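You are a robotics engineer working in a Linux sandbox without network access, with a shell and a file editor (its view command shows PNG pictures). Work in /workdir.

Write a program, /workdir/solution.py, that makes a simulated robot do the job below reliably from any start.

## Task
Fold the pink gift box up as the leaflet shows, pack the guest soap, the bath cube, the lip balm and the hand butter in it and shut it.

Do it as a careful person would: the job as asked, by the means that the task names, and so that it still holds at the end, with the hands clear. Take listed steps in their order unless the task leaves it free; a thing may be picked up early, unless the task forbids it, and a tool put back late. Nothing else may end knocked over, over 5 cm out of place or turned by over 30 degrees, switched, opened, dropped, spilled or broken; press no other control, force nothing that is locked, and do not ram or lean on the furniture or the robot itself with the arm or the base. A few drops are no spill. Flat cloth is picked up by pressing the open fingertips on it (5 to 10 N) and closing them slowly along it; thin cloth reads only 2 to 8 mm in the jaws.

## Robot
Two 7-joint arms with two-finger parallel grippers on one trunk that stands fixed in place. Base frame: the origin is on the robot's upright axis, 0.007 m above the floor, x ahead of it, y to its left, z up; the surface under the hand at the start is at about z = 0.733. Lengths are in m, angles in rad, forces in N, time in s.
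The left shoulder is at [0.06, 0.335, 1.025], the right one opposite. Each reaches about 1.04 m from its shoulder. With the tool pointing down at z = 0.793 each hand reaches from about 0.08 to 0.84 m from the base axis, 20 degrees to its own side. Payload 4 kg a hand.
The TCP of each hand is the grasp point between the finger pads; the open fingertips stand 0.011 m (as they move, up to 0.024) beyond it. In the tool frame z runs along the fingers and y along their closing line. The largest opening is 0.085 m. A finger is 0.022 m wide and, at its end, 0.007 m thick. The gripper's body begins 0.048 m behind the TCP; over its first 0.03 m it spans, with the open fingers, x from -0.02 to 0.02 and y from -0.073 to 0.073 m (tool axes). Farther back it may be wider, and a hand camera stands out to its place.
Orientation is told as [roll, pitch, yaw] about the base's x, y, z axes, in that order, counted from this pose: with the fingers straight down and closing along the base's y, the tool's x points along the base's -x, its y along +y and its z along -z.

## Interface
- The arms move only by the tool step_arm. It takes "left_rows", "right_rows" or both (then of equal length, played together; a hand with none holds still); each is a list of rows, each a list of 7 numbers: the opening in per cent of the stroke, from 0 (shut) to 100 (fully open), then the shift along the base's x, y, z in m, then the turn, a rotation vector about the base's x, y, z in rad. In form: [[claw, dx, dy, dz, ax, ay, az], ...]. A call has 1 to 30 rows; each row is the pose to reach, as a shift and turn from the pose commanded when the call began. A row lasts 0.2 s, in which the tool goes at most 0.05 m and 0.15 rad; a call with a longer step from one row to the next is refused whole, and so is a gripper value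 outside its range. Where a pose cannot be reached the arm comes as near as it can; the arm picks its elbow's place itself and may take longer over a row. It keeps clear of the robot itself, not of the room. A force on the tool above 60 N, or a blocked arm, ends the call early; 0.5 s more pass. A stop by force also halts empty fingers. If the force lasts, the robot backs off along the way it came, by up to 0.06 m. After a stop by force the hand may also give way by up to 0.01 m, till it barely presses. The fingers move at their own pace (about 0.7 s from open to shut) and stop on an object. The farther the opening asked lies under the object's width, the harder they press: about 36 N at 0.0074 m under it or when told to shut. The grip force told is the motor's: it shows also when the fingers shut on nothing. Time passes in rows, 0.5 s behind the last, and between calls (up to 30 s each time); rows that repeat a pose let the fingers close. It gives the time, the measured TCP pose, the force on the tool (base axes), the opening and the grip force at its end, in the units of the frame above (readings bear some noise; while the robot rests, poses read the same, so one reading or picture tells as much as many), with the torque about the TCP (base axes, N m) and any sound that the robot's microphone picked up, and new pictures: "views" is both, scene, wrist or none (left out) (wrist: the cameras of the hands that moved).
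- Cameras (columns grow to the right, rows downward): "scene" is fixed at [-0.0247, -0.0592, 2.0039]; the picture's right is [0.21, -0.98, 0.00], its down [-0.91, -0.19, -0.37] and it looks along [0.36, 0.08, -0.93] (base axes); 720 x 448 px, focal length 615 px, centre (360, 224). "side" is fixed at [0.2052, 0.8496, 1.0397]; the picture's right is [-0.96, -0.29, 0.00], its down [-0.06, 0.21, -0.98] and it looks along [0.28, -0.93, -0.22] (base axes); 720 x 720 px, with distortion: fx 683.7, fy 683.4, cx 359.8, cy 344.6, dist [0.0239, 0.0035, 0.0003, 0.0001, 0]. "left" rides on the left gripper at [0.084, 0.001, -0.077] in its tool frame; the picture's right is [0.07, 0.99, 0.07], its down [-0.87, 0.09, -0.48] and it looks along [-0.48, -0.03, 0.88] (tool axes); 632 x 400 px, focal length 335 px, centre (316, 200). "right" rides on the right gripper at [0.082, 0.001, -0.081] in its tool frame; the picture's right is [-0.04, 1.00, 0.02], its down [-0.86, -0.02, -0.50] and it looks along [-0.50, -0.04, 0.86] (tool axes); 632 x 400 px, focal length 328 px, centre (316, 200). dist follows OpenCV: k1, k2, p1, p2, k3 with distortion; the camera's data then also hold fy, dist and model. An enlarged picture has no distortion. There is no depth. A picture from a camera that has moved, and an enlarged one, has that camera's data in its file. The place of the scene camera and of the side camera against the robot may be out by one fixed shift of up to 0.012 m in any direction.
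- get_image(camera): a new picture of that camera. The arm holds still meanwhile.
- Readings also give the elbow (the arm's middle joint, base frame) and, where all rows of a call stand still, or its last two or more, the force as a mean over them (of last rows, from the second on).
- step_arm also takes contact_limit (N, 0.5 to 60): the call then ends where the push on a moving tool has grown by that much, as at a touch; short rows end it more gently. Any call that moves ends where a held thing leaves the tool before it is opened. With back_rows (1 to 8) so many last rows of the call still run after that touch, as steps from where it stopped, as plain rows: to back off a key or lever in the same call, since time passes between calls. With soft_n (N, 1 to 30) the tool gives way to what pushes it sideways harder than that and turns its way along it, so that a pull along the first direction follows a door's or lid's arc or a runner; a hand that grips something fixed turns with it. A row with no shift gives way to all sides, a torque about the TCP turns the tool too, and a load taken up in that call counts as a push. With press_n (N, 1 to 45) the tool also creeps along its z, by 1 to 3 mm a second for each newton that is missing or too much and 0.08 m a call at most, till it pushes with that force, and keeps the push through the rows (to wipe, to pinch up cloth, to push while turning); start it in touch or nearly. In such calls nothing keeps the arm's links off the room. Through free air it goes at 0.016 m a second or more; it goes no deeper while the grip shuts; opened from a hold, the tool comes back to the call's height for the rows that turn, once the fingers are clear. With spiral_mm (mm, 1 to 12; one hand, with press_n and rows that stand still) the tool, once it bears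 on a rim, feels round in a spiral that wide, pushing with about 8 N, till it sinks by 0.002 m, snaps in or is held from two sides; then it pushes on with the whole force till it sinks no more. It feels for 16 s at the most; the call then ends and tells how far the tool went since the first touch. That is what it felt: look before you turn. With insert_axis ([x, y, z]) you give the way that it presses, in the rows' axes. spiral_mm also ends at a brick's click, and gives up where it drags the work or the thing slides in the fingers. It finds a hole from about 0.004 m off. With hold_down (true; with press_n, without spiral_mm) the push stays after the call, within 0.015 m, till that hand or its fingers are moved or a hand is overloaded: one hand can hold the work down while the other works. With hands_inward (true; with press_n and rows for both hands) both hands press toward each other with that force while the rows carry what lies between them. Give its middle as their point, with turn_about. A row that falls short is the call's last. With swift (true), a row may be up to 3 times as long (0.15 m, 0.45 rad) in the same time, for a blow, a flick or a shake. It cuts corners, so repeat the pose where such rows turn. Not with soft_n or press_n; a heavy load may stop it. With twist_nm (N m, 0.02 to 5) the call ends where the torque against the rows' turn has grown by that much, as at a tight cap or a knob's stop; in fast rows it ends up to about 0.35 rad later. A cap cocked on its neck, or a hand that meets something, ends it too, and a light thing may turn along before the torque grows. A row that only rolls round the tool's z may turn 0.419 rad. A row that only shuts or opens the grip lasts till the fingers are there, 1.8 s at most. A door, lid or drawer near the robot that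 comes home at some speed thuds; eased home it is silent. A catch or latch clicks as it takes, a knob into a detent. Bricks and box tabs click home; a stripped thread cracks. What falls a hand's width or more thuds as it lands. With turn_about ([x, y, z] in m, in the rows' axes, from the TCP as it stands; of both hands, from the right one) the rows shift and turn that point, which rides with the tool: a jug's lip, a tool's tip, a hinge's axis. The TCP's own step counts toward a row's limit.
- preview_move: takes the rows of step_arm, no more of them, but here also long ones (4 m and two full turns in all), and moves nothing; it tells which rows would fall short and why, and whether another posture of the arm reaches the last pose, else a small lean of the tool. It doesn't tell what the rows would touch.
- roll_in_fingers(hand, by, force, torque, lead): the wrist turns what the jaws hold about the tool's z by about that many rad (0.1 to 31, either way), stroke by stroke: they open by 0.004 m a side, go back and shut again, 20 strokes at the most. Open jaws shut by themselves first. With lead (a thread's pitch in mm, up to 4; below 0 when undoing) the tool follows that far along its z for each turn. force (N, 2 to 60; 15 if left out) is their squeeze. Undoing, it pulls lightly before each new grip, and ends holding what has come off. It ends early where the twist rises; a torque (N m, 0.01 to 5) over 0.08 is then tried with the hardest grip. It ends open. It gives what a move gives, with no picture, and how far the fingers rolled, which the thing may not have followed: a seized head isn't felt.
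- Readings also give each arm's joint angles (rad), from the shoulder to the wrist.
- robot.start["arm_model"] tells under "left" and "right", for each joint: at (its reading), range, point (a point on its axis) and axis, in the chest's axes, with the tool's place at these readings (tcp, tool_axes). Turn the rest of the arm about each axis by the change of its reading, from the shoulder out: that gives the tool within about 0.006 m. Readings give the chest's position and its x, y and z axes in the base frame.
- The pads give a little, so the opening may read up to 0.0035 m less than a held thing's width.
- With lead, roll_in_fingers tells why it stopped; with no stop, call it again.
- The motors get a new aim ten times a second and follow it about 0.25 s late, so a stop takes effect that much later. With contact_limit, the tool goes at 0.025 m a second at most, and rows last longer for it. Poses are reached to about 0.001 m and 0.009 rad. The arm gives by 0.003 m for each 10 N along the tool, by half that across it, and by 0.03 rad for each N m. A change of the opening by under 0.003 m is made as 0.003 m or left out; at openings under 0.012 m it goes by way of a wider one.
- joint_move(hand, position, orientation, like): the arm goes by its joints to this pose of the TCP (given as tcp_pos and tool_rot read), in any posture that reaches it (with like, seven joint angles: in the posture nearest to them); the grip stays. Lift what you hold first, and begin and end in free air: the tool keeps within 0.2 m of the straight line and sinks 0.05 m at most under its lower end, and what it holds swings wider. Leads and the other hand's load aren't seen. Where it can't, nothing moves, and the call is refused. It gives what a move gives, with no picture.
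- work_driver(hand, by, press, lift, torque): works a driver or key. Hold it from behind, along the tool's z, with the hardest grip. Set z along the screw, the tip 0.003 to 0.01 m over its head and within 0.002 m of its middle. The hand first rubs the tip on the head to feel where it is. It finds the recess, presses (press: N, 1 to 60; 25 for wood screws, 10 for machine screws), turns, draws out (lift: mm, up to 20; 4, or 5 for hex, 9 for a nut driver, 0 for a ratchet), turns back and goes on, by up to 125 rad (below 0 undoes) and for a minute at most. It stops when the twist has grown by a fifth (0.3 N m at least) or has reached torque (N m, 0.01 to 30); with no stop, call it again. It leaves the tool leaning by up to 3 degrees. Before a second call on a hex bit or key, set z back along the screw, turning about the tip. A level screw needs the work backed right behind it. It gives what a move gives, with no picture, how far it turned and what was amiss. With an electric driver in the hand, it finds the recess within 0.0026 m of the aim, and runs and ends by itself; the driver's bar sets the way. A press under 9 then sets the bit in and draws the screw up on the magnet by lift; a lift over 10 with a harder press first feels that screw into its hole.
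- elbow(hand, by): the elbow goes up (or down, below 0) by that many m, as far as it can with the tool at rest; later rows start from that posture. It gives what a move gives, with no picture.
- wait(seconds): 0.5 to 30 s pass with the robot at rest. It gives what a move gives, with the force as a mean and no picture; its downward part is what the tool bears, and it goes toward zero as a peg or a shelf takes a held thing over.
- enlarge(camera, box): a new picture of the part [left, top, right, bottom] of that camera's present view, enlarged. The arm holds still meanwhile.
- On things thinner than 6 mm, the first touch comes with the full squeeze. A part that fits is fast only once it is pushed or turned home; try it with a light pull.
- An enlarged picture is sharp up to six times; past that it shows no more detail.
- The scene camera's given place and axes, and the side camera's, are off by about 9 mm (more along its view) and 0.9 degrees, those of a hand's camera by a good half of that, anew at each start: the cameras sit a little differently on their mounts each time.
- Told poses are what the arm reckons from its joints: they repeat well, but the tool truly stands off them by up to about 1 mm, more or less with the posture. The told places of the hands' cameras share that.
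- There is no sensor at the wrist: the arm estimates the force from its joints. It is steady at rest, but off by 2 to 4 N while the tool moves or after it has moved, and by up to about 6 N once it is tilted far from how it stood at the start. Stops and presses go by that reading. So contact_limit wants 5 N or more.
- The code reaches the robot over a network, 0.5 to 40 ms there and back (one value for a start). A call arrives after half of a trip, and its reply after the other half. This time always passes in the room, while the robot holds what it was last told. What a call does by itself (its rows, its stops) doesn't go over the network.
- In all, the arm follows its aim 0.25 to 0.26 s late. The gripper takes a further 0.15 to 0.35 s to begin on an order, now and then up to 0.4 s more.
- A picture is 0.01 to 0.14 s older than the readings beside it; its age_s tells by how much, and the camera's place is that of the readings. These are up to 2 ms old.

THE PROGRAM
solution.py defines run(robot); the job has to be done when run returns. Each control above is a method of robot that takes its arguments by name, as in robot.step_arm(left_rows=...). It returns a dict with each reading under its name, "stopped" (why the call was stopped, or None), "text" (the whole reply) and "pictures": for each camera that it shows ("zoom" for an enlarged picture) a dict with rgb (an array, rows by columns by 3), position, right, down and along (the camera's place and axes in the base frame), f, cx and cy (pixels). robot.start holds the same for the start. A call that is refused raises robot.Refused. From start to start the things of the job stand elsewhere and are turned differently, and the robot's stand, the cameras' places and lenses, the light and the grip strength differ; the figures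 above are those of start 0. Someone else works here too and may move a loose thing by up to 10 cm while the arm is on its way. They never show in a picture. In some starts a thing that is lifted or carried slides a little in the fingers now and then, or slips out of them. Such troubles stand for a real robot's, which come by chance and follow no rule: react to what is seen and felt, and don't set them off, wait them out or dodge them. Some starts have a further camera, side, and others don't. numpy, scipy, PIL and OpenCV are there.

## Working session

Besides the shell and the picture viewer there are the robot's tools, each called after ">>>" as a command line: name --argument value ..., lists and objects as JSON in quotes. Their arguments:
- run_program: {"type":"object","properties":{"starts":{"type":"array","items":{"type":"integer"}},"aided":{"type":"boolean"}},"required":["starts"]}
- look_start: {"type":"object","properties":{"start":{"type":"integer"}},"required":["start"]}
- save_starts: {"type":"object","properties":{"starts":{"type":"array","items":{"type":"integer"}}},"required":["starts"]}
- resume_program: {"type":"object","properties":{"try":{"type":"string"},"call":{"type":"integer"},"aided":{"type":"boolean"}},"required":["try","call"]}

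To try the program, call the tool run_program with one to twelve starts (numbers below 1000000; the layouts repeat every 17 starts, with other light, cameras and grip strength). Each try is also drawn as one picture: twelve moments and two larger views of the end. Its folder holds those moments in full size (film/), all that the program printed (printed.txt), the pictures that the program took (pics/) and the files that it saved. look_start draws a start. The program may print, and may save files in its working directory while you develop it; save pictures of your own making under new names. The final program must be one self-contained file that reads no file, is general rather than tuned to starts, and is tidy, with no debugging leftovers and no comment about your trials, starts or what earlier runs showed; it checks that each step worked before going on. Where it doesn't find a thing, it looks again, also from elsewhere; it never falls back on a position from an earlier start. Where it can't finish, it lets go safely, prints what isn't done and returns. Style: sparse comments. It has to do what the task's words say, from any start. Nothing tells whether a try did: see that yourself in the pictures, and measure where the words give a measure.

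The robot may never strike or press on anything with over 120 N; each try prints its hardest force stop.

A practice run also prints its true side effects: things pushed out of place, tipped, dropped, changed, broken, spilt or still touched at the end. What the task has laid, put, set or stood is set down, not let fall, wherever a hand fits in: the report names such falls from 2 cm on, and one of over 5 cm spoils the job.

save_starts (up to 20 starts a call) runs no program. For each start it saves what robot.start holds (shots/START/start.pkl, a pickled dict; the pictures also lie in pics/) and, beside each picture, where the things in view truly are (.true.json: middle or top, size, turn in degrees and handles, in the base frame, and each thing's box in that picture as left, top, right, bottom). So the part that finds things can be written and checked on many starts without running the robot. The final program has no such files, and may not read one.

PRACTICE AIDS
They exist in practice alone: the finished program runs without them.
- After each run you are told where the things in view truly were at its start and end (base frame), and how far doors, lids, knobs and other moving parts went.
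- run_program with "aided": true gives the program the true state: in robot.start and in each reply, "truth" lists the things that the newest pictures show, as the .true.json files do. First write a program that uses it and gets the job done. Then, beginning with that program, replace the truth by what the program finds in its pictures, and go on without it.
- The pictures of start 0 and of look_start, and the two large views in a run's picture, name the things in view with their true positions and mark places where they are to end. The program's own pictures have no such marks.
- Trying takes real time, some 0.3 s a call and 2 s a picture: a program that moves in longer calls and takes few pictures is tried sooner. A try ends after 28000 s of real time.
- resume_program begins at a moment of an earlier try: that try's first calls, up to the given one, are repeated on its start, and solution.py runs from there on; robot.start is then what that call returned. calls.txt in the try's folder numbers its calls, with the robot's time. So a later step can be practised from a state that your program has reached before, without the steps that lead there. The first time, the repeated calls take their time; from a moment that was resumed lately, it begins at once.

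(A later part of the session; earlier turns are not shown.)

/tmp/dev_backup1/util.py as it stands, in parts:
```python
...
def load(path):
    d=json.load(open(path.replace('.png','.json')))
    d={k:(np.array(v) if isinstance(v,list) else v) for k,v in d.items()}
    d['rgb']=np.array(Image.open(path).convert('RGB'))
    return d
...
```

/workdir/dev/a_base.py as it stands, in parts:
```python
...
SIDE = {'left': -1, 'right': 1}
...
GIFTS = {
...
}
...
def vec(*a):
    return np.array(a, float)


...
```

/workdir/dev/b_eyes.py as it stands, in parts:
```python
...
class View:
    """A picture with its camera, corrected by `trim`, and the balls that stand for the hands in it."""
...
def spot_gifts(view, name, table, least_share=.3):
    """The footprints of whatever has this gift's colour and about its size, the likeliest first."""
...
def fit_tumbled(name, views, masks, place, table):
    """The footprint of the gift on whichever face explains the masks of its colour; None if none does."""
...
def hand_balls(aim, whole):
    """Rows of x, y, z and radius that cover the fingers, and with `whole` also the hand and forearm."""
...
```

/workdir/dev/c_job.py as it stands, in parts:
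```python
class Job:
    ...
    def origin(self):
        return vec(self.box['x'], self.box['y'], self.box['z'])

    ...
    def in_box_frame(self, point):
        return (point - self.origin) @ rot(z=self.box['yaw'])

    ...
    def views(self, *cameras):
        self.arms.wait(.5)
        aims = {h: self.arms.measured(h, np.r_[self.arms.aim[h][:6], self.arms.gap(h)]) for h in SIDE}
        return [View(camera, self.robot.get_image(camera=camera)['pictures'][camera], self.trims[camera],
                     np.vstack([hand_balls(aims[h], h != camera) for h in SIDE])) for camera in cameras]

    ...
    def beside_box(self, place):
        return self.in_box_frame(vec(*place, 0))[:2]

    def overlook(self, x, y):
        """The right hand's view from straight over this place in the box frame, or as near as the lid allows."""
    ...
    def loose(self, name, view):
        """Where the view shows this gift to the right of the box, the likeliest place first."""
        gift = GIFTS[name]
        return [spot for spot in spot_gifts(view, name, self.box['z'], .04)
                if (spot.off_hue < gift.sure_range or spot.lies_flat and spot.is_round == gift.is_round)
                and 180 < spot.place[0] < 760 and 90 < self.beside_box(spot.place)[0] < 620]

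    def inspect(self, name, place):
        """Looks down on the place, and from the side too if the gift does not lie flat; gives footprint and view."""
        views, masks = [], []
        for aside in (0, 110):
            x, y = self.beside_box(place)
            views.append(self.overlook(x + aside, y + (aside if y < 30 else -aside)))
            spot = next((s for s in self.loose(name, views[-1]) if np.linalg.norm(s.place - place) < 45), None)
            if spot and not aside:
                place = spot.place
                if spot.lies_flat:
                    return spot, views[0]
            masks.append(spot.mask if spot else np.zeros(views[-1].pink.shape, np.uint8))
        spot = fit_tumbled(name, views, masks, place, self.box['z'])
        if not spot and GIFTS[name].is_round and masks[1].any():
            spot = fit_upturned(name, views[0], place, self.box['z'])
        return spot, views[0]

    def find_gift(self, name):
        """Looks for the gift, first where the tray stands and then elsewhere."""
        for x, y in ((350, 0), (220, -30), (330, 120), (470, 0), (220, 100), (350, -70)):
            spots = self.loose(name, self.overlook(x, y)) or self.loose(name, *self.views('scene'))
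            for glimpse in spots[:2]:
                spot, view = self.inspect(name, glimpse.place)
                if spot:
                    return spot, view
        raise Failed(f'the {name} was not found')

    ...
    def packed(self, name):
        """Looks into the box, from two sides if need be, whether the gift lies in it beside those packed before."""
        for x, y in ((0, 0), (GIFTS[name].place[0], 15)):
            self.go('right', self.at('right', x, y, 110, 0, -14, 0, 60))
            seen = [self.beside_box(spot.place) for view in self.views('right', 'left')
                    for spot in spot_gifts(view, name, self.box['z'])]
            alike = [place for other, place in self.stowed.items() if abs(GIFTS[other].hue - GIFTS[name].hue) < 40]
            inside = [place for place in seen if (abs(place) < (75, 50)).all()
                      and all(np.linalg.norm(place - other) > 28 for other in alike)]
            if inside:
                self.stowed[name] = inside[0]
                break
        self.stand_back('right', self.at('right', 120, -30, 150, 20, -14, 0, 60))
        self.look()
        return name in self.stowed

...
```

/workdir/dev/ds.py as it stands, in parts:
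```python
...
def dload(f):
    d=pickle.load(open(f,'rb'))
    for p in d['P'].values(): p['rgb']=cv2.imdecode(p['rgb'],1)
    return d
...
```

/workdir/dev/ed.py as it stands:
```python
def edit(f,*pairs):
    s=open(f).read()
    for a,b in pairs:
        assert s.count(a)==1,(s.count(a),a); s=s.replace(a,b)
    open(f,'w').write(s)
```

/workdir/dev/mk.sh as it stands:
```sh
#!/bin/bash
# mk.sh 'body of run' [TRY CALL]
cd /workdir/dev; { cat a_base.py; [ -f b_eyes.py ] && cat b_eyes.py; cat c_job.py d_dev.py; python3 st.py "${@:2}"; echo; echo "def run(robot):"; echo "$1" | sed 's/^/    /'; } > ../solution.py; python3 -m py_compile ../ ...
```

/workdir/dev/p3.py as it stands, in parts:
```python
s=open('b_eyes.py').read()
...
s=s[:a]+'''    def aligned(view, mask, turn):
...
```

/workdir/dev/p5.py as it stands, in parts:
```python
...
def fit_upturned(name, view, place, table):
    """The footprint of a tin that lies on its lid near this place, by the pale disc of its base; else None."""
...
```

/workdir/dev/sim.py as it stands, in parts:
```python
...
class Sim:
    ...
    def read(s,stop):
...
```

```bash
cd /workdir/dev; cat b_eyes.py
```

```text
TAB_SLOTS = [np.add([(-2, -11), (-2, 11), (2, 11), (2, -11)], (x, y)) for x in (-83.7, 83.7) for y in (-28.6, 28.6)]


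def draw_blank():
    """Which panel lies where on the flat blank, in cells of half a mm from (-220, -120)."""
    cells = np.full((800, 880), -1, np.int32)
    for i, (*_, outline) in enumerate(PANELS.values()):
        cv2.fillPoly(cells, [np.int32(np.add(outline, (220, 120)) * 2)], i)
    return cv2.fillPoly(cells, np.int32(np.add(TAB_SLOTS, (220, 120)) * 2), -1)


BLANK = draw_blank()


def panel_at(places):
    column, row = np.moveaxis(np.clip((places + (220, 120)) * 2, 0, (879, 799)).astype(int), -1, 0)
    return BLANK[row, column]


def make_marks():
    """Points round all panels and slots: their panel, place and outward direction, and which are on cuts or slots."""
    loops = [(i, outline, False) for i, (*_, outline) in enumerate(PANELS.values())]
    loops += [(0, outline, True) for outline in TAB_SLOTS]
    marks = []
    for panel, loop, slot in loops:
        for a, b in zip(np.array(loop), np.roll(loop, -1, 0)):
            length = np.linalg.norm(b - a)
            out = vec(b[1] - a[1], a[0] - b[0]) / length
            for place in np.linspace(a, b, 2 * int(np.ceil(length / 7)) + 1)[1::2]:
                cut = panel_at(place + out) < 0
                marks.append((panel, (*(place if cut else place + out), 0), (*out, 0), cut, slot))
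    return SimpleNamespace(**dict(zip(('panel', 'place', 'out', 'cut', 'slot'), map(np.array, zip(*marks)))))


MARKS = make_marks()


def panel_frames(box):
    """For each panel, the 4x4 matrix from the middle layer of the flat blank to the base frame."""
    frames = {'table': np.eye(4)}
    frames['table'][:3] = np.c_[rot(z=box['yaw']), (box['x'], box['y'], box['z'] + CARD / 2)]
    for name, (parent, point, axis, _) in PANELS.items():
        turn, point = rot(*vec(*axis) * box[name]), vec(*point, 0)
        frames[name] = frames[parent] @ np.vstack([np.c_[turn, point - turn @ point], (0, 0, 0, 1)])
    return np.array([frames[name] for name in PANELS])


def box_distance(a, b):
    return np.hypot(a['x'] - b['x'], a['y'] - b['y']) + 2 * abs(a['yaw'] - b['yaw'])


def carried(frames, points):
    return np.einsum('nij,nj->ni', frames[:, :3, :3], points) + frames[:, :3, 3]


def first_hit(frames, eye, points):
    """How far behind each point the line of sight first meets the card."""
    start = np.einsum('kji,kj->ki', frames[:, :3, :3], eye - frames[:, :3, 3])[:, None]
    distance = np.linalg.norm(points - eye, axis=1)
    way = (points - eye) / distance[:, None] @ frames[:, :3, :3]
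    run = (vec(-1.4, 1.4)[:, None, None] - start[..., 2]) / (way[..., 2] + 1e-12)
    hit = panel_at(start[..., :2] + run[..., None] * way[..., :2]) == np.arange(len(frames))[:, None]
    return np.where(hit & (run > 0), run, np.inf).min((0, 1)) - distance


class View:
    """A picture with its camera, corrected by `trim`, and the balls that stand for the hands in it."""

    def __init__(self, camera, picture, trim, balls):
        self.camera, self.picture, self.balls = camera, picture, balls
        self.rgb = cv2.GaussianBlur(np.float32(picture['rgb']), (0, 0), .7)
        red, green, blue = cv2.split(self.rgb)
        glare = np.clip((red - 235) / 15, 0, 1)
        self.pink = red - green - np.maximum(0, green - blue - 35 * glare) + 20 * glare
        self.middle = vec(picture['cx'], picture['cy']) - .5
        self.mount(trim)

    def mount(self, trim):
        axes = np.array([self.picture[k] for k in ('right', 'down', 'along')])
        self.eye = 1000 * vec(*self.picture['position']) + trim[:3] @ axes
        self.axes = rot(*trim[3:6]) @ axes
        self.focal = self.picture['f'] * (1 + trim[6] / 100)

    def project(self, points):
        seen = (points - self.eye) @ self.axes.T
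        return self.middle + self.focal * seen[..., :2] / np.maximum(seen[..., 2:], 1)

    def sight(self, pixels):
        return (pixels - self.middle) / self.focal @ self.axes[:2] + self.axes[2]

    def on_level(self, pixels, z):
        rays = self.sight(pixels)
        return self.eye[:2] + rays[:, :2] * (z - self.eye[2]) / rays[:, 2:]

    def shows(self, points):
        """Whether the points lie in the picture, with no hand in front of them."""
        pixels = self.project(points)
        way, to_ball = points - self.eye, self.balls[:, :3] - self.eye
        along, square = way @ to_ball.T, (way ** 2).sum(1)[:, None]
        part = np.clip(along / square, 0, 1)
        clear = (to_ball ** 2).sum(1) - 2 * part * along + part ** 2 * square > self.balls[:, 3] ** 2
        return clear.all(1) & (pixels > 4).all(1) & (pixels < vec(*self.pink.shape[::-1]) - 5).all(1)

    def sample(self, image, pixels, border=cv2.BORDER_CONSTANT):
        return cv2.remap(image, np.float32(pixels), None, cv2.INTER_LINEAR, borderMode=border)

    def edges(self, frames, panels=None):
        """The marks at which this view should show pink giving way to the table or to a cut edge."""
        chosen = np.isin(MARKS.panel, [i for i, name in enumerate(PANELS) if panels is None or name in panels])
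        own = frames[MARKS.panel]
        facing = np.einsum('ni,ni->n', own[:, :3, 2], self.eye - own[:, :3, 3])
        local = MARKS.place + np.outer(np.sign(facing), (0, 0, CARD / 2))
        i = np.flatnonzero(chosen & (abs(facing) > 2) & self.shows(carried(own, local)))
        own, local, out = own[i], local[i], MARKS.out[i]
        points = carried(own, local)
        pixels = self.project(points)
        normal = (self.project(carried(own, local + np.cross(out, (0, 0, 1)))) - pixels)[:, ::-1] * (1, -1)
        normal /= np.linalg.norm(normal, axis=1)[:, None] + 1e-9
        slope = ((self.project(carried(own, local + out)) - pixels) * normal).sum(1)
        normal *= np.sign(slope)[:, None]
        rim = ((self.project(carried(own, local * (1, 1, -1))) - pixels) * normal).sum(1).clip(0) * MARKS.cut[i]
        scale = self.focal / ((points - self.eye) @ self.axes[2])
        across = normal @ self.axes[:2] / scale[:, None]

        def hit(outward):
            return first_hit(frames, self.eye, points + across * np.reshape(outward, (-1, 1)))

        bare = np.isinf(hit(rim + .7 + .5 * scale)) & np.isinf(hit(rim + 3.5))
        striped = (MARKS.slot[i] | (rim > 2)) & (hit(2) > 1) & (abs(slope) > .15)
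        keep = (hit(0) > -2) & np.isfinite(hit(-2.5 - scale * ~MARKS.cut[i])) & (bare | striped)
        found = dict(panel=MARKS.panel[i], local=local, points=points, pixels=pixels, normal=normal, scale=scale)
        return SimpleNamespace(**{key: value[keep] for key, value in found.items()})

    def cover(self, frames):
        """How much more pink than table lies within the box's silhouette."""
        rows, columns = np.mgrid[6:self.pink.shape[0]:12, 6:self.pink.shape[1]:12].reshape(2, -1)
        inside = np.isfinite(first_hit(frames, self.eye, self.eye + self.sight(np.c_[columns, rows])))
        return np.clip(self.pink[rows, columns] / 20, -1, 1) @ inside

    def misses(self, edges, reach):
        """How many pixels outward of each edge the pink truly ends; infinite if not within `reach` mm."""
        if not len(edges.scale):
            return np.zeros(0)
        limit = np.minimum(1.5 + reach * edges.scale, 45)
        steps = np.arange(-int(limit.max()) - 2, int(limit.max()) + 3)
        pixels = edges.pixels[:, None] + steps[:, None] * edges.normal[:, None]
        line = self.sample(self.pink, pixels, cv2.BORDER_REPLICATE)
        inside, outside, drop = line[:, :-4], line[:, 4:], line[:, :-2] - line[:, 2:]
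        before, here, after = drop[:, :-2], drop[:, 1:-1], drop[:, 2:]
        ends = (here >= before) & (here > after) & (inside - outside > 12) & (outside < .5 * inside) & (inside > -8)
        miss = steps[2:-2] + (after - before) / np.maximum(2 * (2 * here - before - after), 1e-6)
        miss = np.where(ends & (abs(miss) < limit[:, None]), miss, np.inf)
        return miss[np.arange(len(miss)), abs(miss).argmin(1)]


def with_children(names):
    names = set(names)
    for name, (parent, *_) in PANELS.items():
        if parent in names:
            names.add(name)
    return names


def agreement(views, box, reach):
    """How many of the box's edge points are seen where they should be, and how many there are."""
    frames = panel_frames(box)
    misses = np.concatenate([view.misses(view.edges(frames), reach) for view in views])
    return np.isfinite(misses).sum(), len(misses)


def fit_box(views, box, leeway, panels=None, reaches=(16, 12, 8, 5, 3, 2), trims=None):
    """Fits the values named in `leeway`, and the cameras' `trims` if given, to the edges in the views."""
    box, trims = dict(box), trims or {}
    spread = np.r_[list(leeway.values()), [4, 4, 5, .5, .5, .5, 1] * len(trims)]
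    total = np.concatenate([np.zeros(len(leeway)), *trims.values()])
    for reach in reaches:
        frames = panel_frames(box)
        nudged = [panel_frames({**box, name: box[name] + .1}) for name in leeway]
        rows, misses, noise, width = [], [], [], []
        for view in views:
            edges = view.edges(frames, panels)
            miss = view.misses(edges, reach)
            moved = [view.project(carried(other[edges.panel], edges.local)) for other in nudged]
            for camera in trims:
                for nudge in np.eye(7) * .1 * (camera == view.camera):
                    view.mount(trims[view.camera] + nudge)
                    moved.append(view.project(edges.points))
            found = np.isfinite(miss)
            rows.append(10 * ((np.array(moved) - edges.pixels) * edges.normal).sum(2).T[found])
            misses.append(miss[found])
            noise.append(2 * np.hypot(1, edges.scale[found]))
            width.append(.5 + reach / 4 * edges.scale[found])
        rows, misses, noise, width = map(np.concatenate, (rows, misses, noise, width))
        change = np.zeros(len(total))
        for _ in range(4):
            weighted = rows.T / (noise ** 2 * (1 + ((misses - rows @ change) / width) ** 2))
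            change = np.linalg.solve(weighted @ rows + np.diag(spread ** -2.), weighted @ misses - total / spread ** 2)
        total += change
        for name, by in zip(leeway, change):
            box[name] += by
        for trim, by in zip(trims.values(), change[len(leeway):].reshape(-1, 7)):
            trim += by
        for view in views if trims else ():
            view.mount(trims[view.camera])
    return box


def match(views, box):
    seen, total = agreement(views, box, 1.5)
    return seen / (total + 10)


def likeness(views, box):
    seen, total = agreement(views, box, 2.)
    return seen - .4 * total + .4 * sum(view.cover(panel_frames(box)) for view in views)


def scan_crease(views, box, name):
    """The angle of this crease that the views bear out best, with a leaning to the expected one."""
    angles = span(*{'floor': (0, 40, 2), 'back wall': (0, 120, 2), 'lid': (-21, 96, 3)}.get(name, (-52, 140, 4)))
    return max(angles, key=lambda a: likeness(views, {**box, name: a}) - .15 * abs(a - box[name]))


def track_box(views, box, folded):
    """Follows the box from where it was last seen; `folded` holds the creases that moved and their likely angles."""
    box = {**box, **folded}
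    pose = {'x': 8, 'y': 8, 'yaw': 3}
    box = fit_box(views, box, pose, set(PANELS) - with_children(folded))
    for name in PANELS:
        if name in folded:
            box[name] = scan_crease(views, box, name)
    angles = {name: 8 if name in folded else 3 for name in PANELS if name != 'floor' or name in folded}
    return fit_box(views, box, {**pose, **angles}, reaches=(8, 5, 3, 2, 2))


def search_box(views, box, reach, turn):
    """The place and yaw, out of a wide range, at which most of the card falls on pink."""
    cell, margin, size = 8, 36, 2 * (reach // 8) + 1
    steps = cell * (np.arange(size + 2 * margin) - size // 2 - margin)
    origin = vec(box['x'], box['y'], box['z'] + CARD / 2)
    grid = origin + np.stack(np.meshgrid(steps, steps, cell * np.arange(29), indexing='ij'), -1)
    pink = sum(view.sample(np.clip(view.pink / 12, -1, 1), view.project(grid).reshape(len(steps), -1, 2))
               for view in views).reshape(grid.shape[:3])
    found = []
    for yaw in box['yaw'] + span(-turn, turn, 4):
        points = carried(panel_frames({**box, 'yaw': yaw})[MARKS.panel], MARKS.place - 5 * MARKS.out)[::3]
        cells = np.rint((points - origin) / cell + (margin, margin, 0)).astype(int).clip(0)
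        score = sum(pink[i:i + size, j:j + size, k] for i, j, k in cells)
        x, y = origin[:2] + steps[margin + np.array(np.unravel_index(score.argmax(), score.shape))]
        found.append((score.max(), x, y, yaw))
    return {**box, **dict(zip(('x', 'y', 'yaw'), max(found)[1:]))}


def free_table(views, box):
    """A function that tells how far places lie within the free part of the table; outside it is below 0."""
    corner, cell = vec(0, -500), 4
    grid = np.dstack([corner + cell * np.dstack(np.mgrid[:240, :350]), np.full((240, 350), box['z'])])
    under_blank = panel_at(((grid - (box['x'], box['y'], 0)) @ rot(z=box['yaw']))[..., :2]) >= 0
    free = cv2.dilate(np.uint8(under_blank), np.ones((3, 3), np.uint8))
    for view in views:
        edges = view.edges(panel_frames(box))
        if len(edges.scale) > 30:
            red, _, blue = cv2.split(view.rgb)
            tint = (blue - red) / (blue + red + 20)
            table = np.median(view.sample(tint, [edges.pixels + 15 * edges.normal * edges.scale[:, None]]))
            shown = view.shows(grid.reshape(-1, 3)).reshape(free.shape)
            free |= shown & (view.sample(tint, view.project(grid)) > .7 * table - .025)
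    for operation, size in ((cv2.MORPH_CLOSE, 3), (cv2.MORPH_OPEN, 15)):
        free = cv2.morphologyEx(free, operation, np.ones((size, size), np.uint8))
    room = cell * (cv2.distanceTransform(free, cv2.DIST_L2, 5) - cv2.distanceTransform(1 - free, cv2.DIST_L2, 5))
    return lambda places: room[tuple(np.clip(np.rint((places - corner) / cell), 0, (239, 349)).astype(int).T)]


def footprint(outline, height):
    place, (a, b), angle = cv2.minAreaRect(outline)
    return SimpleNamespace(place=vec(*place), outline=outline, height=height, length=max(a, b), width=min(a, b),
                           yaw=angle + 90 * (a > b))


def spot_gifts(view, name, table, least_share=.3):
    """The footprints of whatever has this gift's colour and about its size, the likeliest first."""
    gift = GIFTS[name]
    hue, saturation, value = cv2.split(cv2.cvtColor(view.rgb / 255, cv2.COLOR_RGB2HSV))
    least = np.interp(hue, (10, 22), (.8, gift.saturation))
    mask = np.uint8((abs(hue - gift.hue) < gift.hue_range) & (saturation > least) & (saturation * value > .04))
    mask = cv2.morphologyEx(cv2.medianBlur(mask, 3), cv2.MORPH_CLOSE, np.ones((5, 5), np.uint8))
    length, width, _ = gift.size
    found = []
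    for contour in cv2.findContours(mask, cv2.RETR_EXTERNAL, cv2.CHAIN_APPROX_NONE)[0]:
        hull = cv2.convexHull(contour)[:, 0]
        if cv2.contourArea(hull) < 30 or view.sight(hull)[:, 2].max() > -.2:
            continue
        layers = [np.float32(view.on_level(hull, table + z)) for z in gift.colour_heights]
        area, outline = cv2.intersectConvexConvex(*layers)
        share = area / (length * width * (np.pi / 4 if gift.is_round else 1))
        if least_share < share < 1.8:
            spot = footprint(outline, gift.size[2])
            spot.mask = cv2.fillConvexPoly(np.zeros_like(mask), hull, 1) & mask
            spot.off_hue = abs(np.median(hue[spot.mask > 0]) - gift.hue)
            spot.is_round = area < .87 * spot.length * spot.width
            spot.lies_flat = share > .7 and spot.width / spot.length > .83 * width / length
            spot.doubt = spot.off_hue / gift.hue_range - min(share, .8)
            found.append(spot)
    return sorted(found, key=lambda spot: spot.doubt)


def fit_tumbled(name, views, masks, place, table):
    """The footprint of the gift on whichever face explains the masks of its colour; None if none does."""
    gift = GIFTS[name]
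    rim = [polar(1, a) for a in range(0, 360, 20)] if gift.is_round else list(product((-1, 1), repeat=2))
    layers = ((1, (0, 1)), (.95, (-1, 0))) if gift.is_round else ((1, (-1, 1)),)
    coloured, *bare = [np.multiply([(scale * x, scale * y, z) for x, y in rim for z in levels], gift.size) / 2
                       for scale, levels in layers]

    def drawn(view, turn, middle):
        image = np.zeros_like(masks[0])
        in_front = bare if turn[:, 2] @ (view.eye - middle) < 0 else []
        for part, colour in zip([coloured, *in_front], (1, 0)):
            pixels = np.int32(np.rint(view.project(middle + part @ turn.T)))
            cv2.fillConvexPoly(image, cv2.convexHull(pixels), colour)
        return image

    def aligned(view, mask, turn):
        middle = vec(*place, table + 2 + abs(turn[2]) @ gift.size / 2)
        for _ in range(2):
            image = drawn(view, turn, middle)
            if image.any() and mask.any():
                seen, expected = view.on_level([cv2.findNonZero(i).mean((0, 1)) for i in (mask, image)], middle[2])
                middle[:2] += seen - expected
        return middle, drawn(view, turn, middle)

    def settled(turn):
        middles, images = map(np.array, zip(*[aligned(view, mask, turn) for view, mask in zip(views, masks)]))
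        middle = np.average(middles, 0, [cv2.countNonZero(mask) + 1 for mask in masks])
        overlap = np.count_nonzero(images & masks) / (np.count_nonzero(images | masks) + 1)
        return overlap, middle + np.vstack([coloured, *bare]) @ turn.T

    tilts = [rot(), rot(90), rot(-90) if gift.is_round else rot(y=90)]
    overlap, corners = max((settled(rot(z=yaw) @ tilt) for tilt in tilts for yaw in range(0, 180, 6)),
                           key=lambda fit: fit[0])
    return footprint(cv2.convexHull(np.float32(corners[:, :2])), np.ptp(corners[:, 2])) if overlap > .5 else None


def spot_upturned(view, name, table, place, reach):
    """The footprint, if any, of a tin that lies on its lid near this place, by the pale disc of its base."""
    if not GIFTS[name].is_round:
        return []
    diameter, _, height = GIFTS[name].size
    rim = np.array([(*polar(diameter / 2, a), 0) for a in range(0, 360, 15)])
    steps = span(-reach, reach, 2)
    middles = vec(*place, table + 2 + height) + list(product(steps, steps, [0]))
    pale = view.rgb.min(2) - view.pink.clip(0)
    inside, outside = (view.sample(pale, view.project(middles[:, None] + r * rim), cv2.BORDER_REPLICATE)
                       for r in (.75, 1.15))
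    contrast = np.percentile(inside - outside, 15, axis=1)
    best = (contrast >= .7 * contrast.max()) & (np.linalg.norm(middles - middles[contrast.argmax()], axis=1) < 10)
    if contrast.max() < 22:
        return []
    return [footprint(cv2.convexHull(np.float32(middles[best, :2].mean(0) + rim[:, :2])), height)]


def hand_balls(aim, whole):
    """Rows of x, y, z and radius that cover the fingers, and with `whole` also the hand and forearm."""
    tip, half = tip_offset(aim[6]), aim[6] / 2
    balls = [(0, s * (half + y), tip - z, r) for s in (-1, 1)
             for y, z, r in ((4, 8, 15), (8, 25, 18), (14, 45, 24), (24, 70, 28))]
    if whole:
        balls += [(0, 0, -90, 48), (0, 0, -150, 55), (0, 0, -220, 55), (0, 0, -290, 60), (75, 0, -100, 45)]
    place, axes = tool_pose(aim)
    return np.array([(*(place + axes @ ball[:3]), ball[3]) for ball in balls])
```

```bash
cd /workdir/dev; cat a_base.py d_dev.py; cat g8.py; cat pk.sh
```

```text
"""Folds the pink gift box, packs the four gifts and shuts the lid.

Lengths are in mm and angles in degrees. The box frame has its origin on the table under the
middle of the box's floor, x along the box to the right, y toward the lid and z up.
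"""
import re
from collections import namedtuple
from contextlib import suppress
from functools import partial
from itertools import count, product
from types import SimpleNamespace

import cv2
import numpy as np
from scipy.spatial.transform import Rotation

SIDE = {'left': -1, 'right': 1}
OTHER = {'left': 'right', 'right': 'left'}
SHOULDER = {'left': (60, 335, 1025), 'right': (60, -335, 1025)}
CAMERAS = ('left', 'right', 'scene')
TOOL_DOWN = np.diag([-1., 1., -1.])
CARD = 3.0
TRAY_FLOOR = 4.5
Gift = namedtuple('Gift', 'hue hue_range sure_range saturation colour_heights size is_round place')
Grip = namedtuple('Grip', 'approach aim width slack')
GIFTS = {
    'guest soap': Gift(270, 32, 32, .27, (7, 24), (56, 36, 20), False, (33, 22)),
    'bath cube': Gift(52, 24, 13, .45, (7, 27), (34.5, 34.5, 23), False, (36, -21)),
    'lip balm': Gift(128, 32, 28, .3, (16, 22), (36, 36, 18), True, (-37, -20)),
    'hand butter': Gift(26, 20, 11, .5, (18, 26), (38, 38, 22), True, (-37, 23)),
}
HARDEST_AIMS = (('right', -17, -10, 177, 30, 34), ('right', 241, -6, 45, 42, 0), ('right', 105, 237, 18, 55, 0),
                ('right', 30, -39, 113, 0, -7), ('right', 120, 15, 16, 40, -14), ('left', 120, 15, 16, 40, -14),
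                ('left', 75, 18, 16, 15, -14), ('left', 160, 110, 130, 60, 0))
HAND_ROOM = ((10, -122), (50, -122), (240, -20), (240, 10), (-235, -6), (170, 268))
SIDE_CREASES = ('outer wall', 'wall top', 'inner wall')
WALL_FOOT = np.array([90.8, 1.5])


class Failed(Exception):
    pass


def check(condition, trouble):
    if not condition:
        raise Failed(trouble)


def vec(*a):
    return np.array(a, float)


def rot(x=0., y=0., z=0.):
    return cv2.Rodrigues(np.radians(vec(x, y, z)))[0]


def polar(r, a):
    return r * vec(np.cos(np.radians(a)), np.sin(np.radians(a)))


def wrap(a, period=360):
    return (a + period / 2) % period - period / 2


def span(a, b, step):
    return np.linspace(a, b, int(np.ceil(abs(b - a) / step)) + 1)


def make_panels():
    """name: (parent, point on the crease, axis of the crease, outline on the flat blank)"""
    def whole(half):
        return half + [(-x, y) for x, y in half[::-1]]

    panels = {
        'floor': ('table', (0, 54), (-1, 0), whole([(90.8, -54), (90.8, 54)])),
        'front wall': ('floor', (0, -54), (-1, 0), whole([(4, -101.7), (9, -106), (10.5, -111.4),
                                                          (87.5, -111.4), (87.5, -54)])),
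        'back wall': ('table', (0, 54), (1, 0), whole([(87.5, 54), (87.5, 112)])),
        'lid': ('back wall', (0, 112), (1, 0), whole([(79.5, 112), (79.5, 216.3)])),
        'tuck flap': ('lid', (0, 216.3), (1, 0), whole([(75, 216.3), (75, 247), (72, 257),
                                                        (63.5, 265.2), (53, 267.7)])),
    }
    ear = [(87.5, 56.5), (133, 56.5), (136.5, 60.5), (136.5, 94), (112, 107.5), (87.5, 110)]
    wing = [(79.5, 114), (88, 115), (103.5, 124), (116.5, 139.5), (128, 158), (128, 192.5), (79.5, 209)]
    for side, s in SIDE.items():
        for name, parent, at, outline in (
                ('front ear', 'front wall', 87.5, [(x, -y) for x, y in ear[::-1]]),
                ('back ear', 'back wall', 87.5, ear),
                ('lid wing', 'lid', 79.5, wing),
                ('outer wall', 'floor', 90.8, [(90.8, -55), (148.7, -55.3), (148.7, 55.3), (90.8, 55)]),
                ('wall top', side + ' outer wall', 148.7, [(148.7, -51), (155.5, -51), (155.5, 51), (148.7, 51)]),
                ('inner wall', side + ' wall top', 155.5, [(155.5, -51), (210.7, -48), (210.7, 48), (155.5, 51)])):
            panels[f'{side} {name}'] = (parent, (s * at, 0), (0, -s), [(s * x, y) for x, y in outline[::s]])
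    return panels


PANELS = make_panels()


def tip_offset(gap):
    """How far the fingertips stand beyond the TCP at this opening."""
    return np.sqrt(57.5 ** 2 - (gap / 2 - 5.7) ** 2) - 33


def finger_standoff(end, angle):
    """From the middle of the shut fingertips to the middle of a wall they touch; 180 is square on."""
    corners = ((6.5, 0), (13, 6)) if end > 0 else ((11, 0),)
    return CARD / 2 + max(corner @ polar(1, 90 - angle) for corner in np.array(corners))


def tool_pose(aim):
    """An aim is fingertip x, y, z, lean of the wrist along x and y, yaw and gap, in the base frame."""
    axes = rot(-aim[4], aim[3]) @ rot(z=aim[5]) @ TOOL_DOWN
    return aim[:3] - axes[:, 2] * tip_offset(aim[6]), axes


def raised(aim, by):
    return aim + vec(0, 0, by, 0, 0, 0, 0)


def reach_margin(hand, aim):
    """Roughly how many mm the arm has to spare at this aim, before its elbow or wrist is at an end."""
    place, axes = tool_pose(aim)
    line = place - 309.5 * axes[:, 2] - SHOULDER[hand]
    length = np.linalg.norm(line)
    line /= length
    up = vec(0, 0, 1) - line[2] * line
    bend = np.arccos(np.clip((length ** 2 + 314.4 ** 2 - 420.8 ** 2) / (2 * length * 314.4), -1, 1))
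    forearm = np.cos(bend) * line - np.sin(bend) * up / np.linalg.norm(up)
    return min(length - 245, 730 - length, 4 * (117 - np.degrees(np.arccos(forearm @ axes[:, 2]))))


def turn_between(a, b):
    return Rotation.from_matrix(b @ a.T).as_rotvec()


def rows_needed(start, goal, step):
    def fits(a, b):
        (place_a, axes_a), (place_b, axes_b) = tool_pose(a), tool_pose(b)
        return np.linalg.norm(place_b - place_a) < 49 and np.linalg.norm(turn_between(axes_a, axes_b)) < .148

    shift, turn = np.linalg.norm((goal - start)[:6].reshape(2, 3), axis=1)
    for rows in count(int(np.ceil(max(1, shift / step, turn / 8.3) - 1e-6))):
        aims = np.linspace(start, goal, rows + 1)
        if all(map(fits, aims, aims[1:])):
            return rows


class Arms:
    def __init__(self, robot):
        self.robot = robot
        self.reading = robot.start
        self.aim = {h: self.measured(h, vec(0, 0, 0, 0, 0, 0, 85)) for h in SIDE}
        self.clicks = 0

    def measured(self, hand, near=None):
        """The aim at which the hand stands, with the gap and the winding of the aim `near`."""
        near = self.aim[hand] if near is None else near
        turn = Rotation.from_euler('xyz', self.reading[hand + '_tool_rot']).as_matrix()
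        up = turn[:, 2]
        lean = up[:2] * np.degrees(np.arccos(np.clip(up[2], -1, 1))) / max(np.hypot(*up[:2]), 1e-9)
        flat = rot(lean[1], -lean[0]) @ turn
        yaw = near[5] + wrap(np.degrees(np.arctan2(flat[1, 0], flat[0, 0])) - near[5])
        tip = 1000 * vec(*self.reading[hand + '_tcp_pos']) - up * tip_offset(near[6])
        return np.r_[tip, lean, yaw, near[6]]

    def gap(self, hand):
        return max(0., 1000 * self.reading[hand + '_finger_gap'])

    def force(self, hand):
        return vec(*self.reading[hand + '_wrist_force'])

    def grips(self, hand):
        return self.gap(hand) > 1.3 and self.reading[hand + '_gripper_force'] > 9

    def move(self, ways, step=45., hold=0, carrying=False, **options):
        """Leads each hand through its list of aims, at most `step` mm a row; tells what stopped it."""
        ways = {h: np.reshape(way, (-1, 7)) for h, way in ways.items()}
        goals = [{h: way[min(i, len(way) - 1)] for h, way in ways.items()} for i in range(max(map(len, ways.values())))]
        goals += goals[-1:] * hold
        for _ in range(20):
            rows = self.rows_through(goals, step)[:30]
            for h in ways:
                rows = self.spare_elbow(h, rows)
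            call = {}
            for h in ways:
                place, axes = tool_pose(self.aim[h])
                call[h + '_rows'] = [np.r_[goals[i][h][6] / .85, (tool_pose(row[h])[0] - place) / 1000,
                                           turn_between(axes, tool_pose(row[h])[1])].tolist() for i, row in rows]
            self.call('step_arm', **call, **options)
            stop, short = self.reading['stopped'], 'out of reach' in self.reading['text']
            ended = re.search(r'row (\d+)', stop or '')
            i, row = rows[min(int(ended[1]), len(rows)) - 1 if ended else -1]
            for h in ways:
                measured = self.measured(h, row[h])
                astray = np.linalg.norm((measured - row[h])[:3]) > 2.5 + 1.6 * np.linalg.norm(self.force(h))
                self.aim[h] = measured if stop or short or astray else row[h].copy()
            if short and max(np.linalg.norm((self.aim[h] - rows[-1][1][h])[:6]) for h in ways) > 5:
                return 'out of reach'
            if stop and (carrying or 'left the tool' not in stop):
                return stop
            goals = goals[i + (row is goals[i] and not stop):]
            if not goals:
                return None
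        return 'no headway'

    def rows_through(self, goals, step):
        rows, now = [], self.aim
        for i, goal in enumerate(goals):
            needed = max(rows_needed(now[h], goal[h], step) for h in goal)
            rows += [(i, {h: now[h] + (goal[h] - now[h]) * k / needed for h in goal}) for k in range(1, needed)]
            rows.append((i, goal))
            now = goal
        return rows

    def spare_elbow(self, hand, rows):
        """Long turns of the hand can sink the elbow to the table: lifts it, and keeps as many rows as are safe."""
        turns = [np.linalg.norm((row[hand] - self.aim[hand])[3:6]) for _, row in rows]
        if self.reading[hand + '_elbow'][2] < .98 and max(turns) > 15:
            with suppress(Failed):
                self.call('elbow', hand=hand, by=.12)
        safe = max(20, 230 * (self.reading[hand + '_elbow'][2] - .85))
        return rows[:next((i for i, turn in enumerate(turns) if turn > safe), None)]

    def unwind(self, hand, aim):
        """Goes to the aim by the joints, into the posture with the elbow up and out."""
        place, axes = tool_pose(aim)
        angles = Rotation.from_matrix(axes @ TOOL_DOWN).as_euler('xyz')
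        self.call('joint_move', hand=hand, position=(place / 1000).tolist(), orientation=angles.tolist(),
                  like=[-.5, .4, -.8, 1.7, .3, 1.3, 1.2])
        self.aim[hand] = self.measured(hand, aim)

    def wait(self, seconds):
        self.call('wait', seconds=seconds)

    def call(self, control, **arguments):
        try:
            self.reading = getattr(self.robot, control)(**arguments)
        except self.robot.Refused as refusal:
            raise Failed(f'a move was refused: {refusal}') from refusal
        self.clicks += sum(line.count('click') for line in self.reading['text'].splitlines() if 'heard' in line)

import sys,json,pickle,time
def fm(v): return '['+' '.join('%.0f'%x for x in v)+']'
def short(n): return ''.join('G' if w=='wing' else w[0] for w in n.split())
def caller():
    f=sys._getframe(2)
    while f.f_code.co_name in ('go','both','press','stand_back','hover','move','wait','views','look','log','<genexpr>'): f=f.f_back
    return f
class Dev(Job):
    def __init__(s,robot):
        Job.__init__(s,robot); s.T={}; s.shown={}; s.note(robot.start); s.sim=type(robot).__name__=='Sim'; s.nd=0
        st=min(globals().get('STATES',[]),key=lambda q:abs(q['t']-robot.start['t']),default=None)
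        if st:
            s.box=st['box']; s.shown=st['shown']; s.pincher=st['pincher']; s.arms.aim={h:vec(*a) for h,a in st['aim'].items()}; s.trims={h:vec(*a) for h,a in st['trims'].items()}
            s.T={**st['T'],**s.T}
        mv,wt=s.arms.move,s.arms.wait
        def move(ways,*a,**k): r=mv(ways,*a,**k); s.log(ways,r); return r
        def wait(t): wt(t); s.log({})
        s.arms.move,s.arms.wait=move,wait
        def init(e,text): Exception.__init__(e,text); o=(s.arms.reading['t'],'FAILED',[f.name for f in __import__('traceback').extract_stack()[-5:-1] if f.name not in ('check','go','both')],text[:110]); s.say(*o); s.sim or print(*o)
        Failed.__init__=init
    def note(s,r):
        for t in r.get('truth') or []: s.T[t['name'].replace('pink gift box ','')]=t
    def off(s):
        b=s.T['pink gift box']; return np.r_[s.in_box_frame(vec(*b['centre'])*1000)-(0,0,1.5),b['yaw']-s.box['yaw'],b['tilt']]
    def log(s,hs,stop=None):
        r=s.arms.reading; s.note(r); B=rot(z=s.box['yaw']).T; o=[]; f=caller()
        for h in hs:
            w=np.reshape(hs[h],(-1,7))[-1]; m=s.arms.measured(h); e=B@(m-w)[:3]; F=B@s.arms.force(h); ea=(m-w)[3:6]
            if abs(e).max()>3.2 or abs(F).max()>6.5: o.append(f'{h[0].upper()}e{fm(e)}F{fm(F)}')
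            if abs(ea).max()>2.5: o.append(f'{h[0].upper()}rot{fm(ea)}')
            if abs(s.arms.gap(h)-w[6])>4.7: o.append(f'{h[0].upper()}gap{s.arms.gap(h):.1f}')
            if not stop and (w!=s.arms.aim[h]).any(): o.append('SYNC')
        if 'pink gift box' in s.T and abs(s.off()).max()>2.5: o.append('box'+fm(s.off()))
        for n,t in s.T.items():
            if 'now' in t and abs(t['now']-s.shown.get(n,0))>1.4: s.shown[n]=t['now']; o.append('%s=%.0f'%(short(n),t['now']))
        if s.sim:
            o.append('| '+' '.join('%s:%.0f'%kv for kv in s.robot.cont.items() if kv[1]>.15)); s.robot.cont={}
            if s.robot.film: s.robot.snap('%s %d'%(r['t'],f.f_lineno),**s.robot.view)
        o+=[l[:190] for l in r['text'].split('\n') if l and not l.startswith(('t:','left_','right_','chest','left joints allow','right joints allow'))]
        if s.arms.clicks!=getattr(s,'cl',0): s.cl=s.arms.clicks; o.append('clicks=%d'%s.cl)
        if o: s.say(r['t'],f.f_code.co_name[-9:],*o)
        s.state(f)
    def state(s,f):
        r=s.arms.reading
        if not s.sim: open('states.txt','a').write(json.dumps(dict(t=r['t'],fn=f.f_code.co_name,q={h:r[h+'_joint angles'] for h in SIDE},el={h:r[h+'_elbow'] for h in SIDE},box=s.box,pincher=s.pincher,trims={h:list(a) for h,a in s.trims.items()},shown=s.shown,aim={h:list(a) for h,a in s.arms.aim.items()},T={n:{k:v for k,v in t.items() if k in ('centre','yaw','tilt','now','size','foot_top_z')} for n,t in s.T.items()}),default=float)+'\n')
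    def say(s,*o): print(*o,file=None if s.sim else open('log.txt','a'))
    def views(s,*cams):
        V=s.V=Job.views(s,*cams); s.nd+=1
        P={v.camera:dict(v.picture,rgb=cv2.imencode('.png',np.asarray(v.picture['rgb'],np.uint8))[1]) for v in V}
        pickle.dump(dict(fn=caller().f_code.co_name,P=P,r={k:v for k,v in s.arms.reading.items() if k not in ('pictures','arm_model','truth')},a=getattr(s,'folded',None),T=dict(s.T),box=dict(s.box),trims=s.trims,aim=dict(s.arms.aim)),open('d%03d.pkl'%s.nd,'wb'))
        return V
    def look(s,folded=None):
        if s.sim:
            b=s.T['pink gift box']
            if b['tilt']<3: s.box.update(x=b['centre'][0]*1000,y=b['centre'][1]*1000,yaw=b['yaw'])
            s.box.update({n:s.T[n]['now'] for n in PANELS if n in s.T}); s.box['floor']=b['tilt']*('floor' in (folded or {})); return 0
        s.folded=folded or {}; m=Job.look(s,folded); s.folded=None; f=caller(); s.state(f)
        s.say(s.arms.reading['t'],'LOOK d%d'%s.nd,f.f_code.co_name[-9:],'moved %.0f match %.2f'%(m,match(s.V,s.box)),*['%s~%.0f'%(short(n),s.box[n]) for n in PANELS if n in (folded or {}) or n in s.T and abs(s.T[n]['now']-s.box[n])>5],*(['err',s.off().round(1).tolist()] if 'pink gift box' in s.T and abs(s.off()).max()>1.6 else []))
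        return m
    def push_blank(s,goal):
        p=lambda b:fm([b[k] for k in ('x','y','z','yaw')]); a=p(s.box); Job.push_blank(s,goal); s.say('DRAG',a,'goal',p(goal),'now',p(s.box),*([s.off().round(1)] if s.T else []))
    def find_gift(s,name):
        spot,view=Job.find_gift(s,name); t=s.T.get(name)
        s.say('GIFT d%d'%s.nd,name,fm(s.beside_box(spot.place)),'%.0fx%.0fx%.0f'%(spot.length,spot.width,spot.height),'flat' if hasattr(spot,'mask') else 'FIT',*(['err',fm(vec(*t['centre'][:2])*1000-spot.place),'z%.0f'%(t['centre'][2]*1000-s.box['z']),'tilt',t.get('tilt')] if t else [])); return spot,view
    def grasp(s,g):
        r=Job.grasp(s,g); s.say('GRASP spin %.0f w %.0f gap %.0f reach %.0f'%(s.box['yaw']+90-g.aim[5],g.width,s.arms.gap('right'),reach_margin('right',g.aim)),r); return r
    def set_aside(s,out): s.say('ASIDE',out); Job.set_aside(s,out)
    def packed(s,name):
        r=Job.packed(s,name); s.say('PACKED',name,r,*([fm(s.in_box_frame(vec(*s.T[name]['centre'])*1000))] if name in s.T else [])); return r
class Dropper(Dev):
    dropped=()
    def rng(s): return np.random.default_rng(int(abs(s.robot.start['left_tcp_pos'][0])*1e4)+len(s.dropped)+SEED)
    def best_grip(s,name,spot,view,tried):
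        if name=='guest soap' and name not in s.dropped and s.rng().random()<.4: tried=[spot.yaw]*4
        return Job.best_grip(s,name,spot,view,tried)
    def set_aside(s,out):
        if not s.dropped: s.put('guest soap')
        Dev.set_aside(s,out)
    def put(s,name):
        if name in s.dropped: return Dev.put(s,name)
        g=s.rng(); kind=g.random(); s.dropped+=(name,); gap=s.arms.aim['right'][6]
        if kind<.55:
            x=g.choice([118,135,170,215]); spin=90 if x<150 else g.uniform(50,100); y=g.uniform(-40,-10) if x<200 else g.uniform(0,70)
            a=s.at('right',x,y,30,*polar(58,90-spin),spin,gap); far=s.at('right',x+50,y,40,*polar(58,90-spin),spin,gap)
            s.go('right',s.shifted('right',z=50),raised(far,30),far,a,step=35); s.arms.move({'right':raised(a,-18)},step=4,contact_limit=8)
            a=s.at('right',x,y,17,*polar(68,90-spin),spin,gap); s.arms.move({'right':a},step=4,contact_limit=12)
            s.go('right',s.shifted('right',gap=gap+18),hold=3); s.go('right',s.shifted('right',x=20,z=70))
        else:
            x=g.choice([230,180,150,135,118,105])
            way=[s.at('right',a,-12,z,0,-14,0,gap) for a,z in ((160,56),(135,96),(x,np.interp(x,(135,160),(96,56)))) if a>=x]
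            s.go('right',s.shifted('right',z=40),*way,step=35); s.go('right',s.shifted('right',gap=gap+8),hold=2); s.go('right',s.shifted('right',gap=gap+18),hold=3)
        s.say('DROP',name,'tumble' if kind<.55 else 'drop',x); raise Failed('dropped')
SEED=0
from ds import *
import sys
for f in ('a_base.py','b_eyes.py','c_job.py'): exec(open(f).read().replace("    if contrast.max() < 22:","    CM.append(contrast.max())\n    if contrast.max() < 22:"))
import collections
R=collections.defaultdict(list); n='lip balm'; ims=[]
for f in sorted(glob.glob('../runs/051*/d*.pkl')):
    d=pickle.load(open(f,'rb'))
    if d['fn'] not in('packed','overlook') or d['a'] is not None: continue
    d=dload(f); j=Job.__new__(Job); j.box=d['box']; C=vec(*d['T'][n]['centre'])*1000; c=j.in_box_frame(C); up=d['T'][n]['tilt']>170
    for cam in d['P']:
        CM=[]; v=View(cam,d['P'][cam],d['trims'][cam],np.vstack([hand_balls(d['aim'][h],h!=cam) for h in SIDE]))
        if d['fn']=='packed': s=spot_upturned(v,n,j.box['z'],j.origin[:2],62); there=c[0]<80
        else:
            s=spot_upturned(v,n,j.box['z'],v.eye[:2],120); there=up and abs(C-v.eye)[:2].max()<110 and v.shows(C[None])[0] and c[0]>90
            if up and c[0]>90 and np.linalg.norm((C-v.eye)[:2])>100 and v.shows(C[None])[0]: R['band'].append(len([x for x in j.loose(n,v) if np.linalg.norm(x.place-C[:2])<40])); R['band'][-1] or print(f[12:],(v.eye-C).round(),v.project(C).round())
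        R[d['fn'],cam,bool(there)].append(CM[0])
for k in R: print(k,len(R[k]),np.percentile(R[k],(0,5,50,95,100)).round())
for r in "$@"; do echo "== $r"; sed -n '/^GIFT/,$p' ../runs/$r/log.txt | grep -E "^(GIFT|GRASP|ASIDE|DROP|PACKED)|left the|FAILED .*stopped|box\[|moved [1-9][0-9]" | sed -E 's/guest |bath |lip |hand //; s/stopped in row [0-9]+ \(right hand\): //; s/; the commanded.*//; s/ reach [0-9]+//; s/(force on the tool).*/force/' | cut -c1-130; done
```

```bash
cd /workdir/dev; cat > /tmp/e1.py <<'EOF'
from ed import edit
edit('b_eyes.py',
('''def spot_upturned(view, name, table, place, reach):''','''def spot_upturned(view, name, table, place, reach, least_contrast):'''),
('''    if contrast.max() < 22:
        return []
''','''    if contrast.max() < least_contrast:
        return []
'''))
edit('c_job.py',
('''        spot = fit_tumbled(name, views, masks, place, self.box['z'])
        if not spot and GIFTS[name].is_round and masks[1].any():
            spot = fit_upturned(name, views[0], place, self.box['z'])
        return spot, views[0]
''','''        spot = fit_tumbled(name, views, masks, place, self.box['z'])
        if not spot and masks[1].any():
            spot = next(iter(spot_upturned(views[0], name, self.box['z'], place, 32, 22)), None)
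        return spot, views[0]
'''),
('''            spots = self.loose(name, self.overlook(x, y)) or self.loose(name, *self.views('scene'))
            for glimpse in spots[:2]:
''','''            overview = self.overlook(x, y)
            spots = self.loose(name, overview) or self.loose(name, *self.views('scene'))
            upturned = spot_upturned(overview, name, self.box['z'], overview.eye[:2], 120, 30)
            for glimpse in spots[:1] + upturned + spots[1:2]:
'''),
('''            seen = [self.beside_box(spot.place) for view in self.views('right', 'left')
                    for spot in spot_gifts(view, name, self.box['z'])]
            alike = [place for other, place in self.stowed.items() if abs(GIFTS[other].hue - GIFTS[name].hue) < 40]
            inside = [place for place in seen if (abs(place) < (75, 50)).all()
                      and all(np.linalg.norm(place - other) > 28 for other in alike)]
''','''            views = self.views('right', 'left')
            alike = [other for other in self.stowed if abs(GIFTS[other].hue - GIFTS[name].hue) < 40]
            inside = (new([spot for view in views for spot in spot_gifts(view, name, self.box['z'])], alike)
                      or new(spot_upturned(views[1], name, self.box['z'], self.origin[:2], 62, 50), self.stowed))
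'''),
('''        for x, y in ((0, 0), (GIFTS[name].place[0], 15)):
''','''        def new(spots, others):
            places = [self.beside_box(spot.place) for spot in spots]
            return [place for place in places if (abs(place) < (75, 50)).all()
                    and all(np.linalg.norm(place - self.stowed[other]) > 28 for other in others)]

        for x, y in ((0, 0), (GIFTS[name].place[0], 15)):
'''))
EOF
python3 /tmp/e1.py 2>&1 | tail -3 || true; cp /tmp/e1.py ./e1.py; python3 e1.py; rm e1.py; grep -n "upturned" c_job.py b_eyes.py; cat ds.py; ls ../runs | tail -32 | tr '\n' ' '
```

```text
  File "/tmp/e1.py", line 1, in <module>
    from ed import edit
ModuleNotFoundError: No module named 'ed'
c_job.py:509:            spot = next(iter(spot_upturned(views[0], name, self.box['z'], place, 32, 22)), None)
c_job.py:517:            upturned = spot_upturned(overview, name, self.box['z'], overview.eye[:2], 120, 30)
c_job.py:518:            for glimpse in spots[:1] + upturned + spots[1:2]:
c_job.py:634:                      or new(spot_upturned(views[1], name, self.box['z'], self.origin[:2], 62, 50), self.stowed))
b_eyes.py:346:def spot_upturned(view, name, table, place, reach, least_contrast):
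import pickle,glob,numpy as np,cv2
def dload(f):
    d=pickle.load(open(f,'rb'))
    for p in d['P'].values(): p['rgb']=cv2.imdecode(p['rgb'],1)
    return d
def sheet(ims,cols,path='/tmp/m.png',w=None):
    w=w or min(720,1896//cols); ims=[cv2.resize(i,(w,i.shape[0]*w//i.shape[1]),interpolation=cv2.INTER_AREA) for i in ims]; h=max(i.shape[0] for i in ims)
    ims=[np.pad(i,((0,h-i.shape[0]),(0,0),(0,0))) for i in ims]; ims+=[ims[0]*0]*(-len(ims)%cols)
    cv2.imwrite(path,np.vstack([np.hstack(ims[i:i+cols]) for i in range(0,len(ims),cols)])[...,::-1])
def label(im,t): im=np.ascontiguousarray(im).copy(); cv2.putText(im,str(t),(4,18),0,.6,(255,255,0),2); return im
047_start202 047_start204 047_start205 047_start206 047_start207 047_start208 048_start209 048_start210 048_start211 048_start212 048_start213 049_start300 049_start301 049_start302 049_start303 049_start304 049_start305 049_start306 049_start307 049_start308 049_start309 050_start305 050_start306 050_start310 050_start311 050_start312 050_start313 051_start305 051_start310 051_start312 051_start313 051_start314 
```

```bash
cd /workdir/dev; cat > g9.py <<'EOF'
from ds import *
import sys,collections
for f in ('a_base.py','b_eyes.py','c_job.py'): exec(open(f).read().replace("    if contrast.max() < least_contrast:","    CM.append(contrast.max())\n    if contrast.max() < least_contrast:"))
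R=collections.defaultdict(list)
for f in sorted(glob.glob('../runs/05[01]*/d*.pkl')+glob.glob('../runs/048*/d*.pkl')):
    d=pickle.load(open(f,'rb'))
    if d['fn']!='packed' or d['a'] is not None or not d['T']: continue
    d=dload(f); j=Job.__new__(Job); j.box=d['box']
    v=View('left',d['P']['left'],d['trims']['left'],np.vstack([hand_balls(d['aim'][h],h!='left') for h in SIDE]))
    inb={n:j.in_box_frame(vec(*d['T'][n]['centre'])*1000) for n in GIFTS if n in d['T']}
    inb={n:c for n,c in inb.items() if c[0]<80}
    for n in ('lip balm','hand butter'):
        CM=[]; s=spot_upturned(v,n,j.box['z'],j.origin[:2],62,0)
        if not s: continue
        p=j.beside_box(s[0].place)
        near=[m for m,c in inb.items() if np.linalg.norm(c[:2]-p)<28]
        state='absent' if n not in inb else 'up' if d['T'][n]['tilt']>150 else 'normal'
        R[n,state,'self' if n in near else 'other' if near else 'free'].append(CM[0])
for k in sorted(R): print(k,len(R[k]),np.percentile(R[k],(0,5,50,95,100)).round())
EOF
python3 g9.py
```

```text
('hand butter', 'absent', 'free') 104 [ 2.  2.  7. 11. 13.]
('hand butter', 'absent', 'other') 78 [  3.   8.  21. 133. 163.]
('hand butter', 'normal', 'other') 2 [12. 13. 21. 29. 30.]
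('lip balm', 'absent', 'free') 95 [ 2.  2.  6. 10. 11.]
('lip balm', 'absent', 'other') 51 [ 3.  9. 16. 36. 41.]
('lip balm', 'normal', 'free') 2 [7. 7. 7. 7. 7.]
('lip balm', 'normal', 'self') 6 [ 5.  5. 14. 26. 27.]
('lip balm', 'up', 'self') 30 [ 62.  71. 121. 156. 157.]
```

```bash
cd /workdir/dev; ./mk.sh 'Dropper(robot).run()'; awk 'length>120' a_base.py b_eyes.py c_job.py | wc -l
```

```text
0
```

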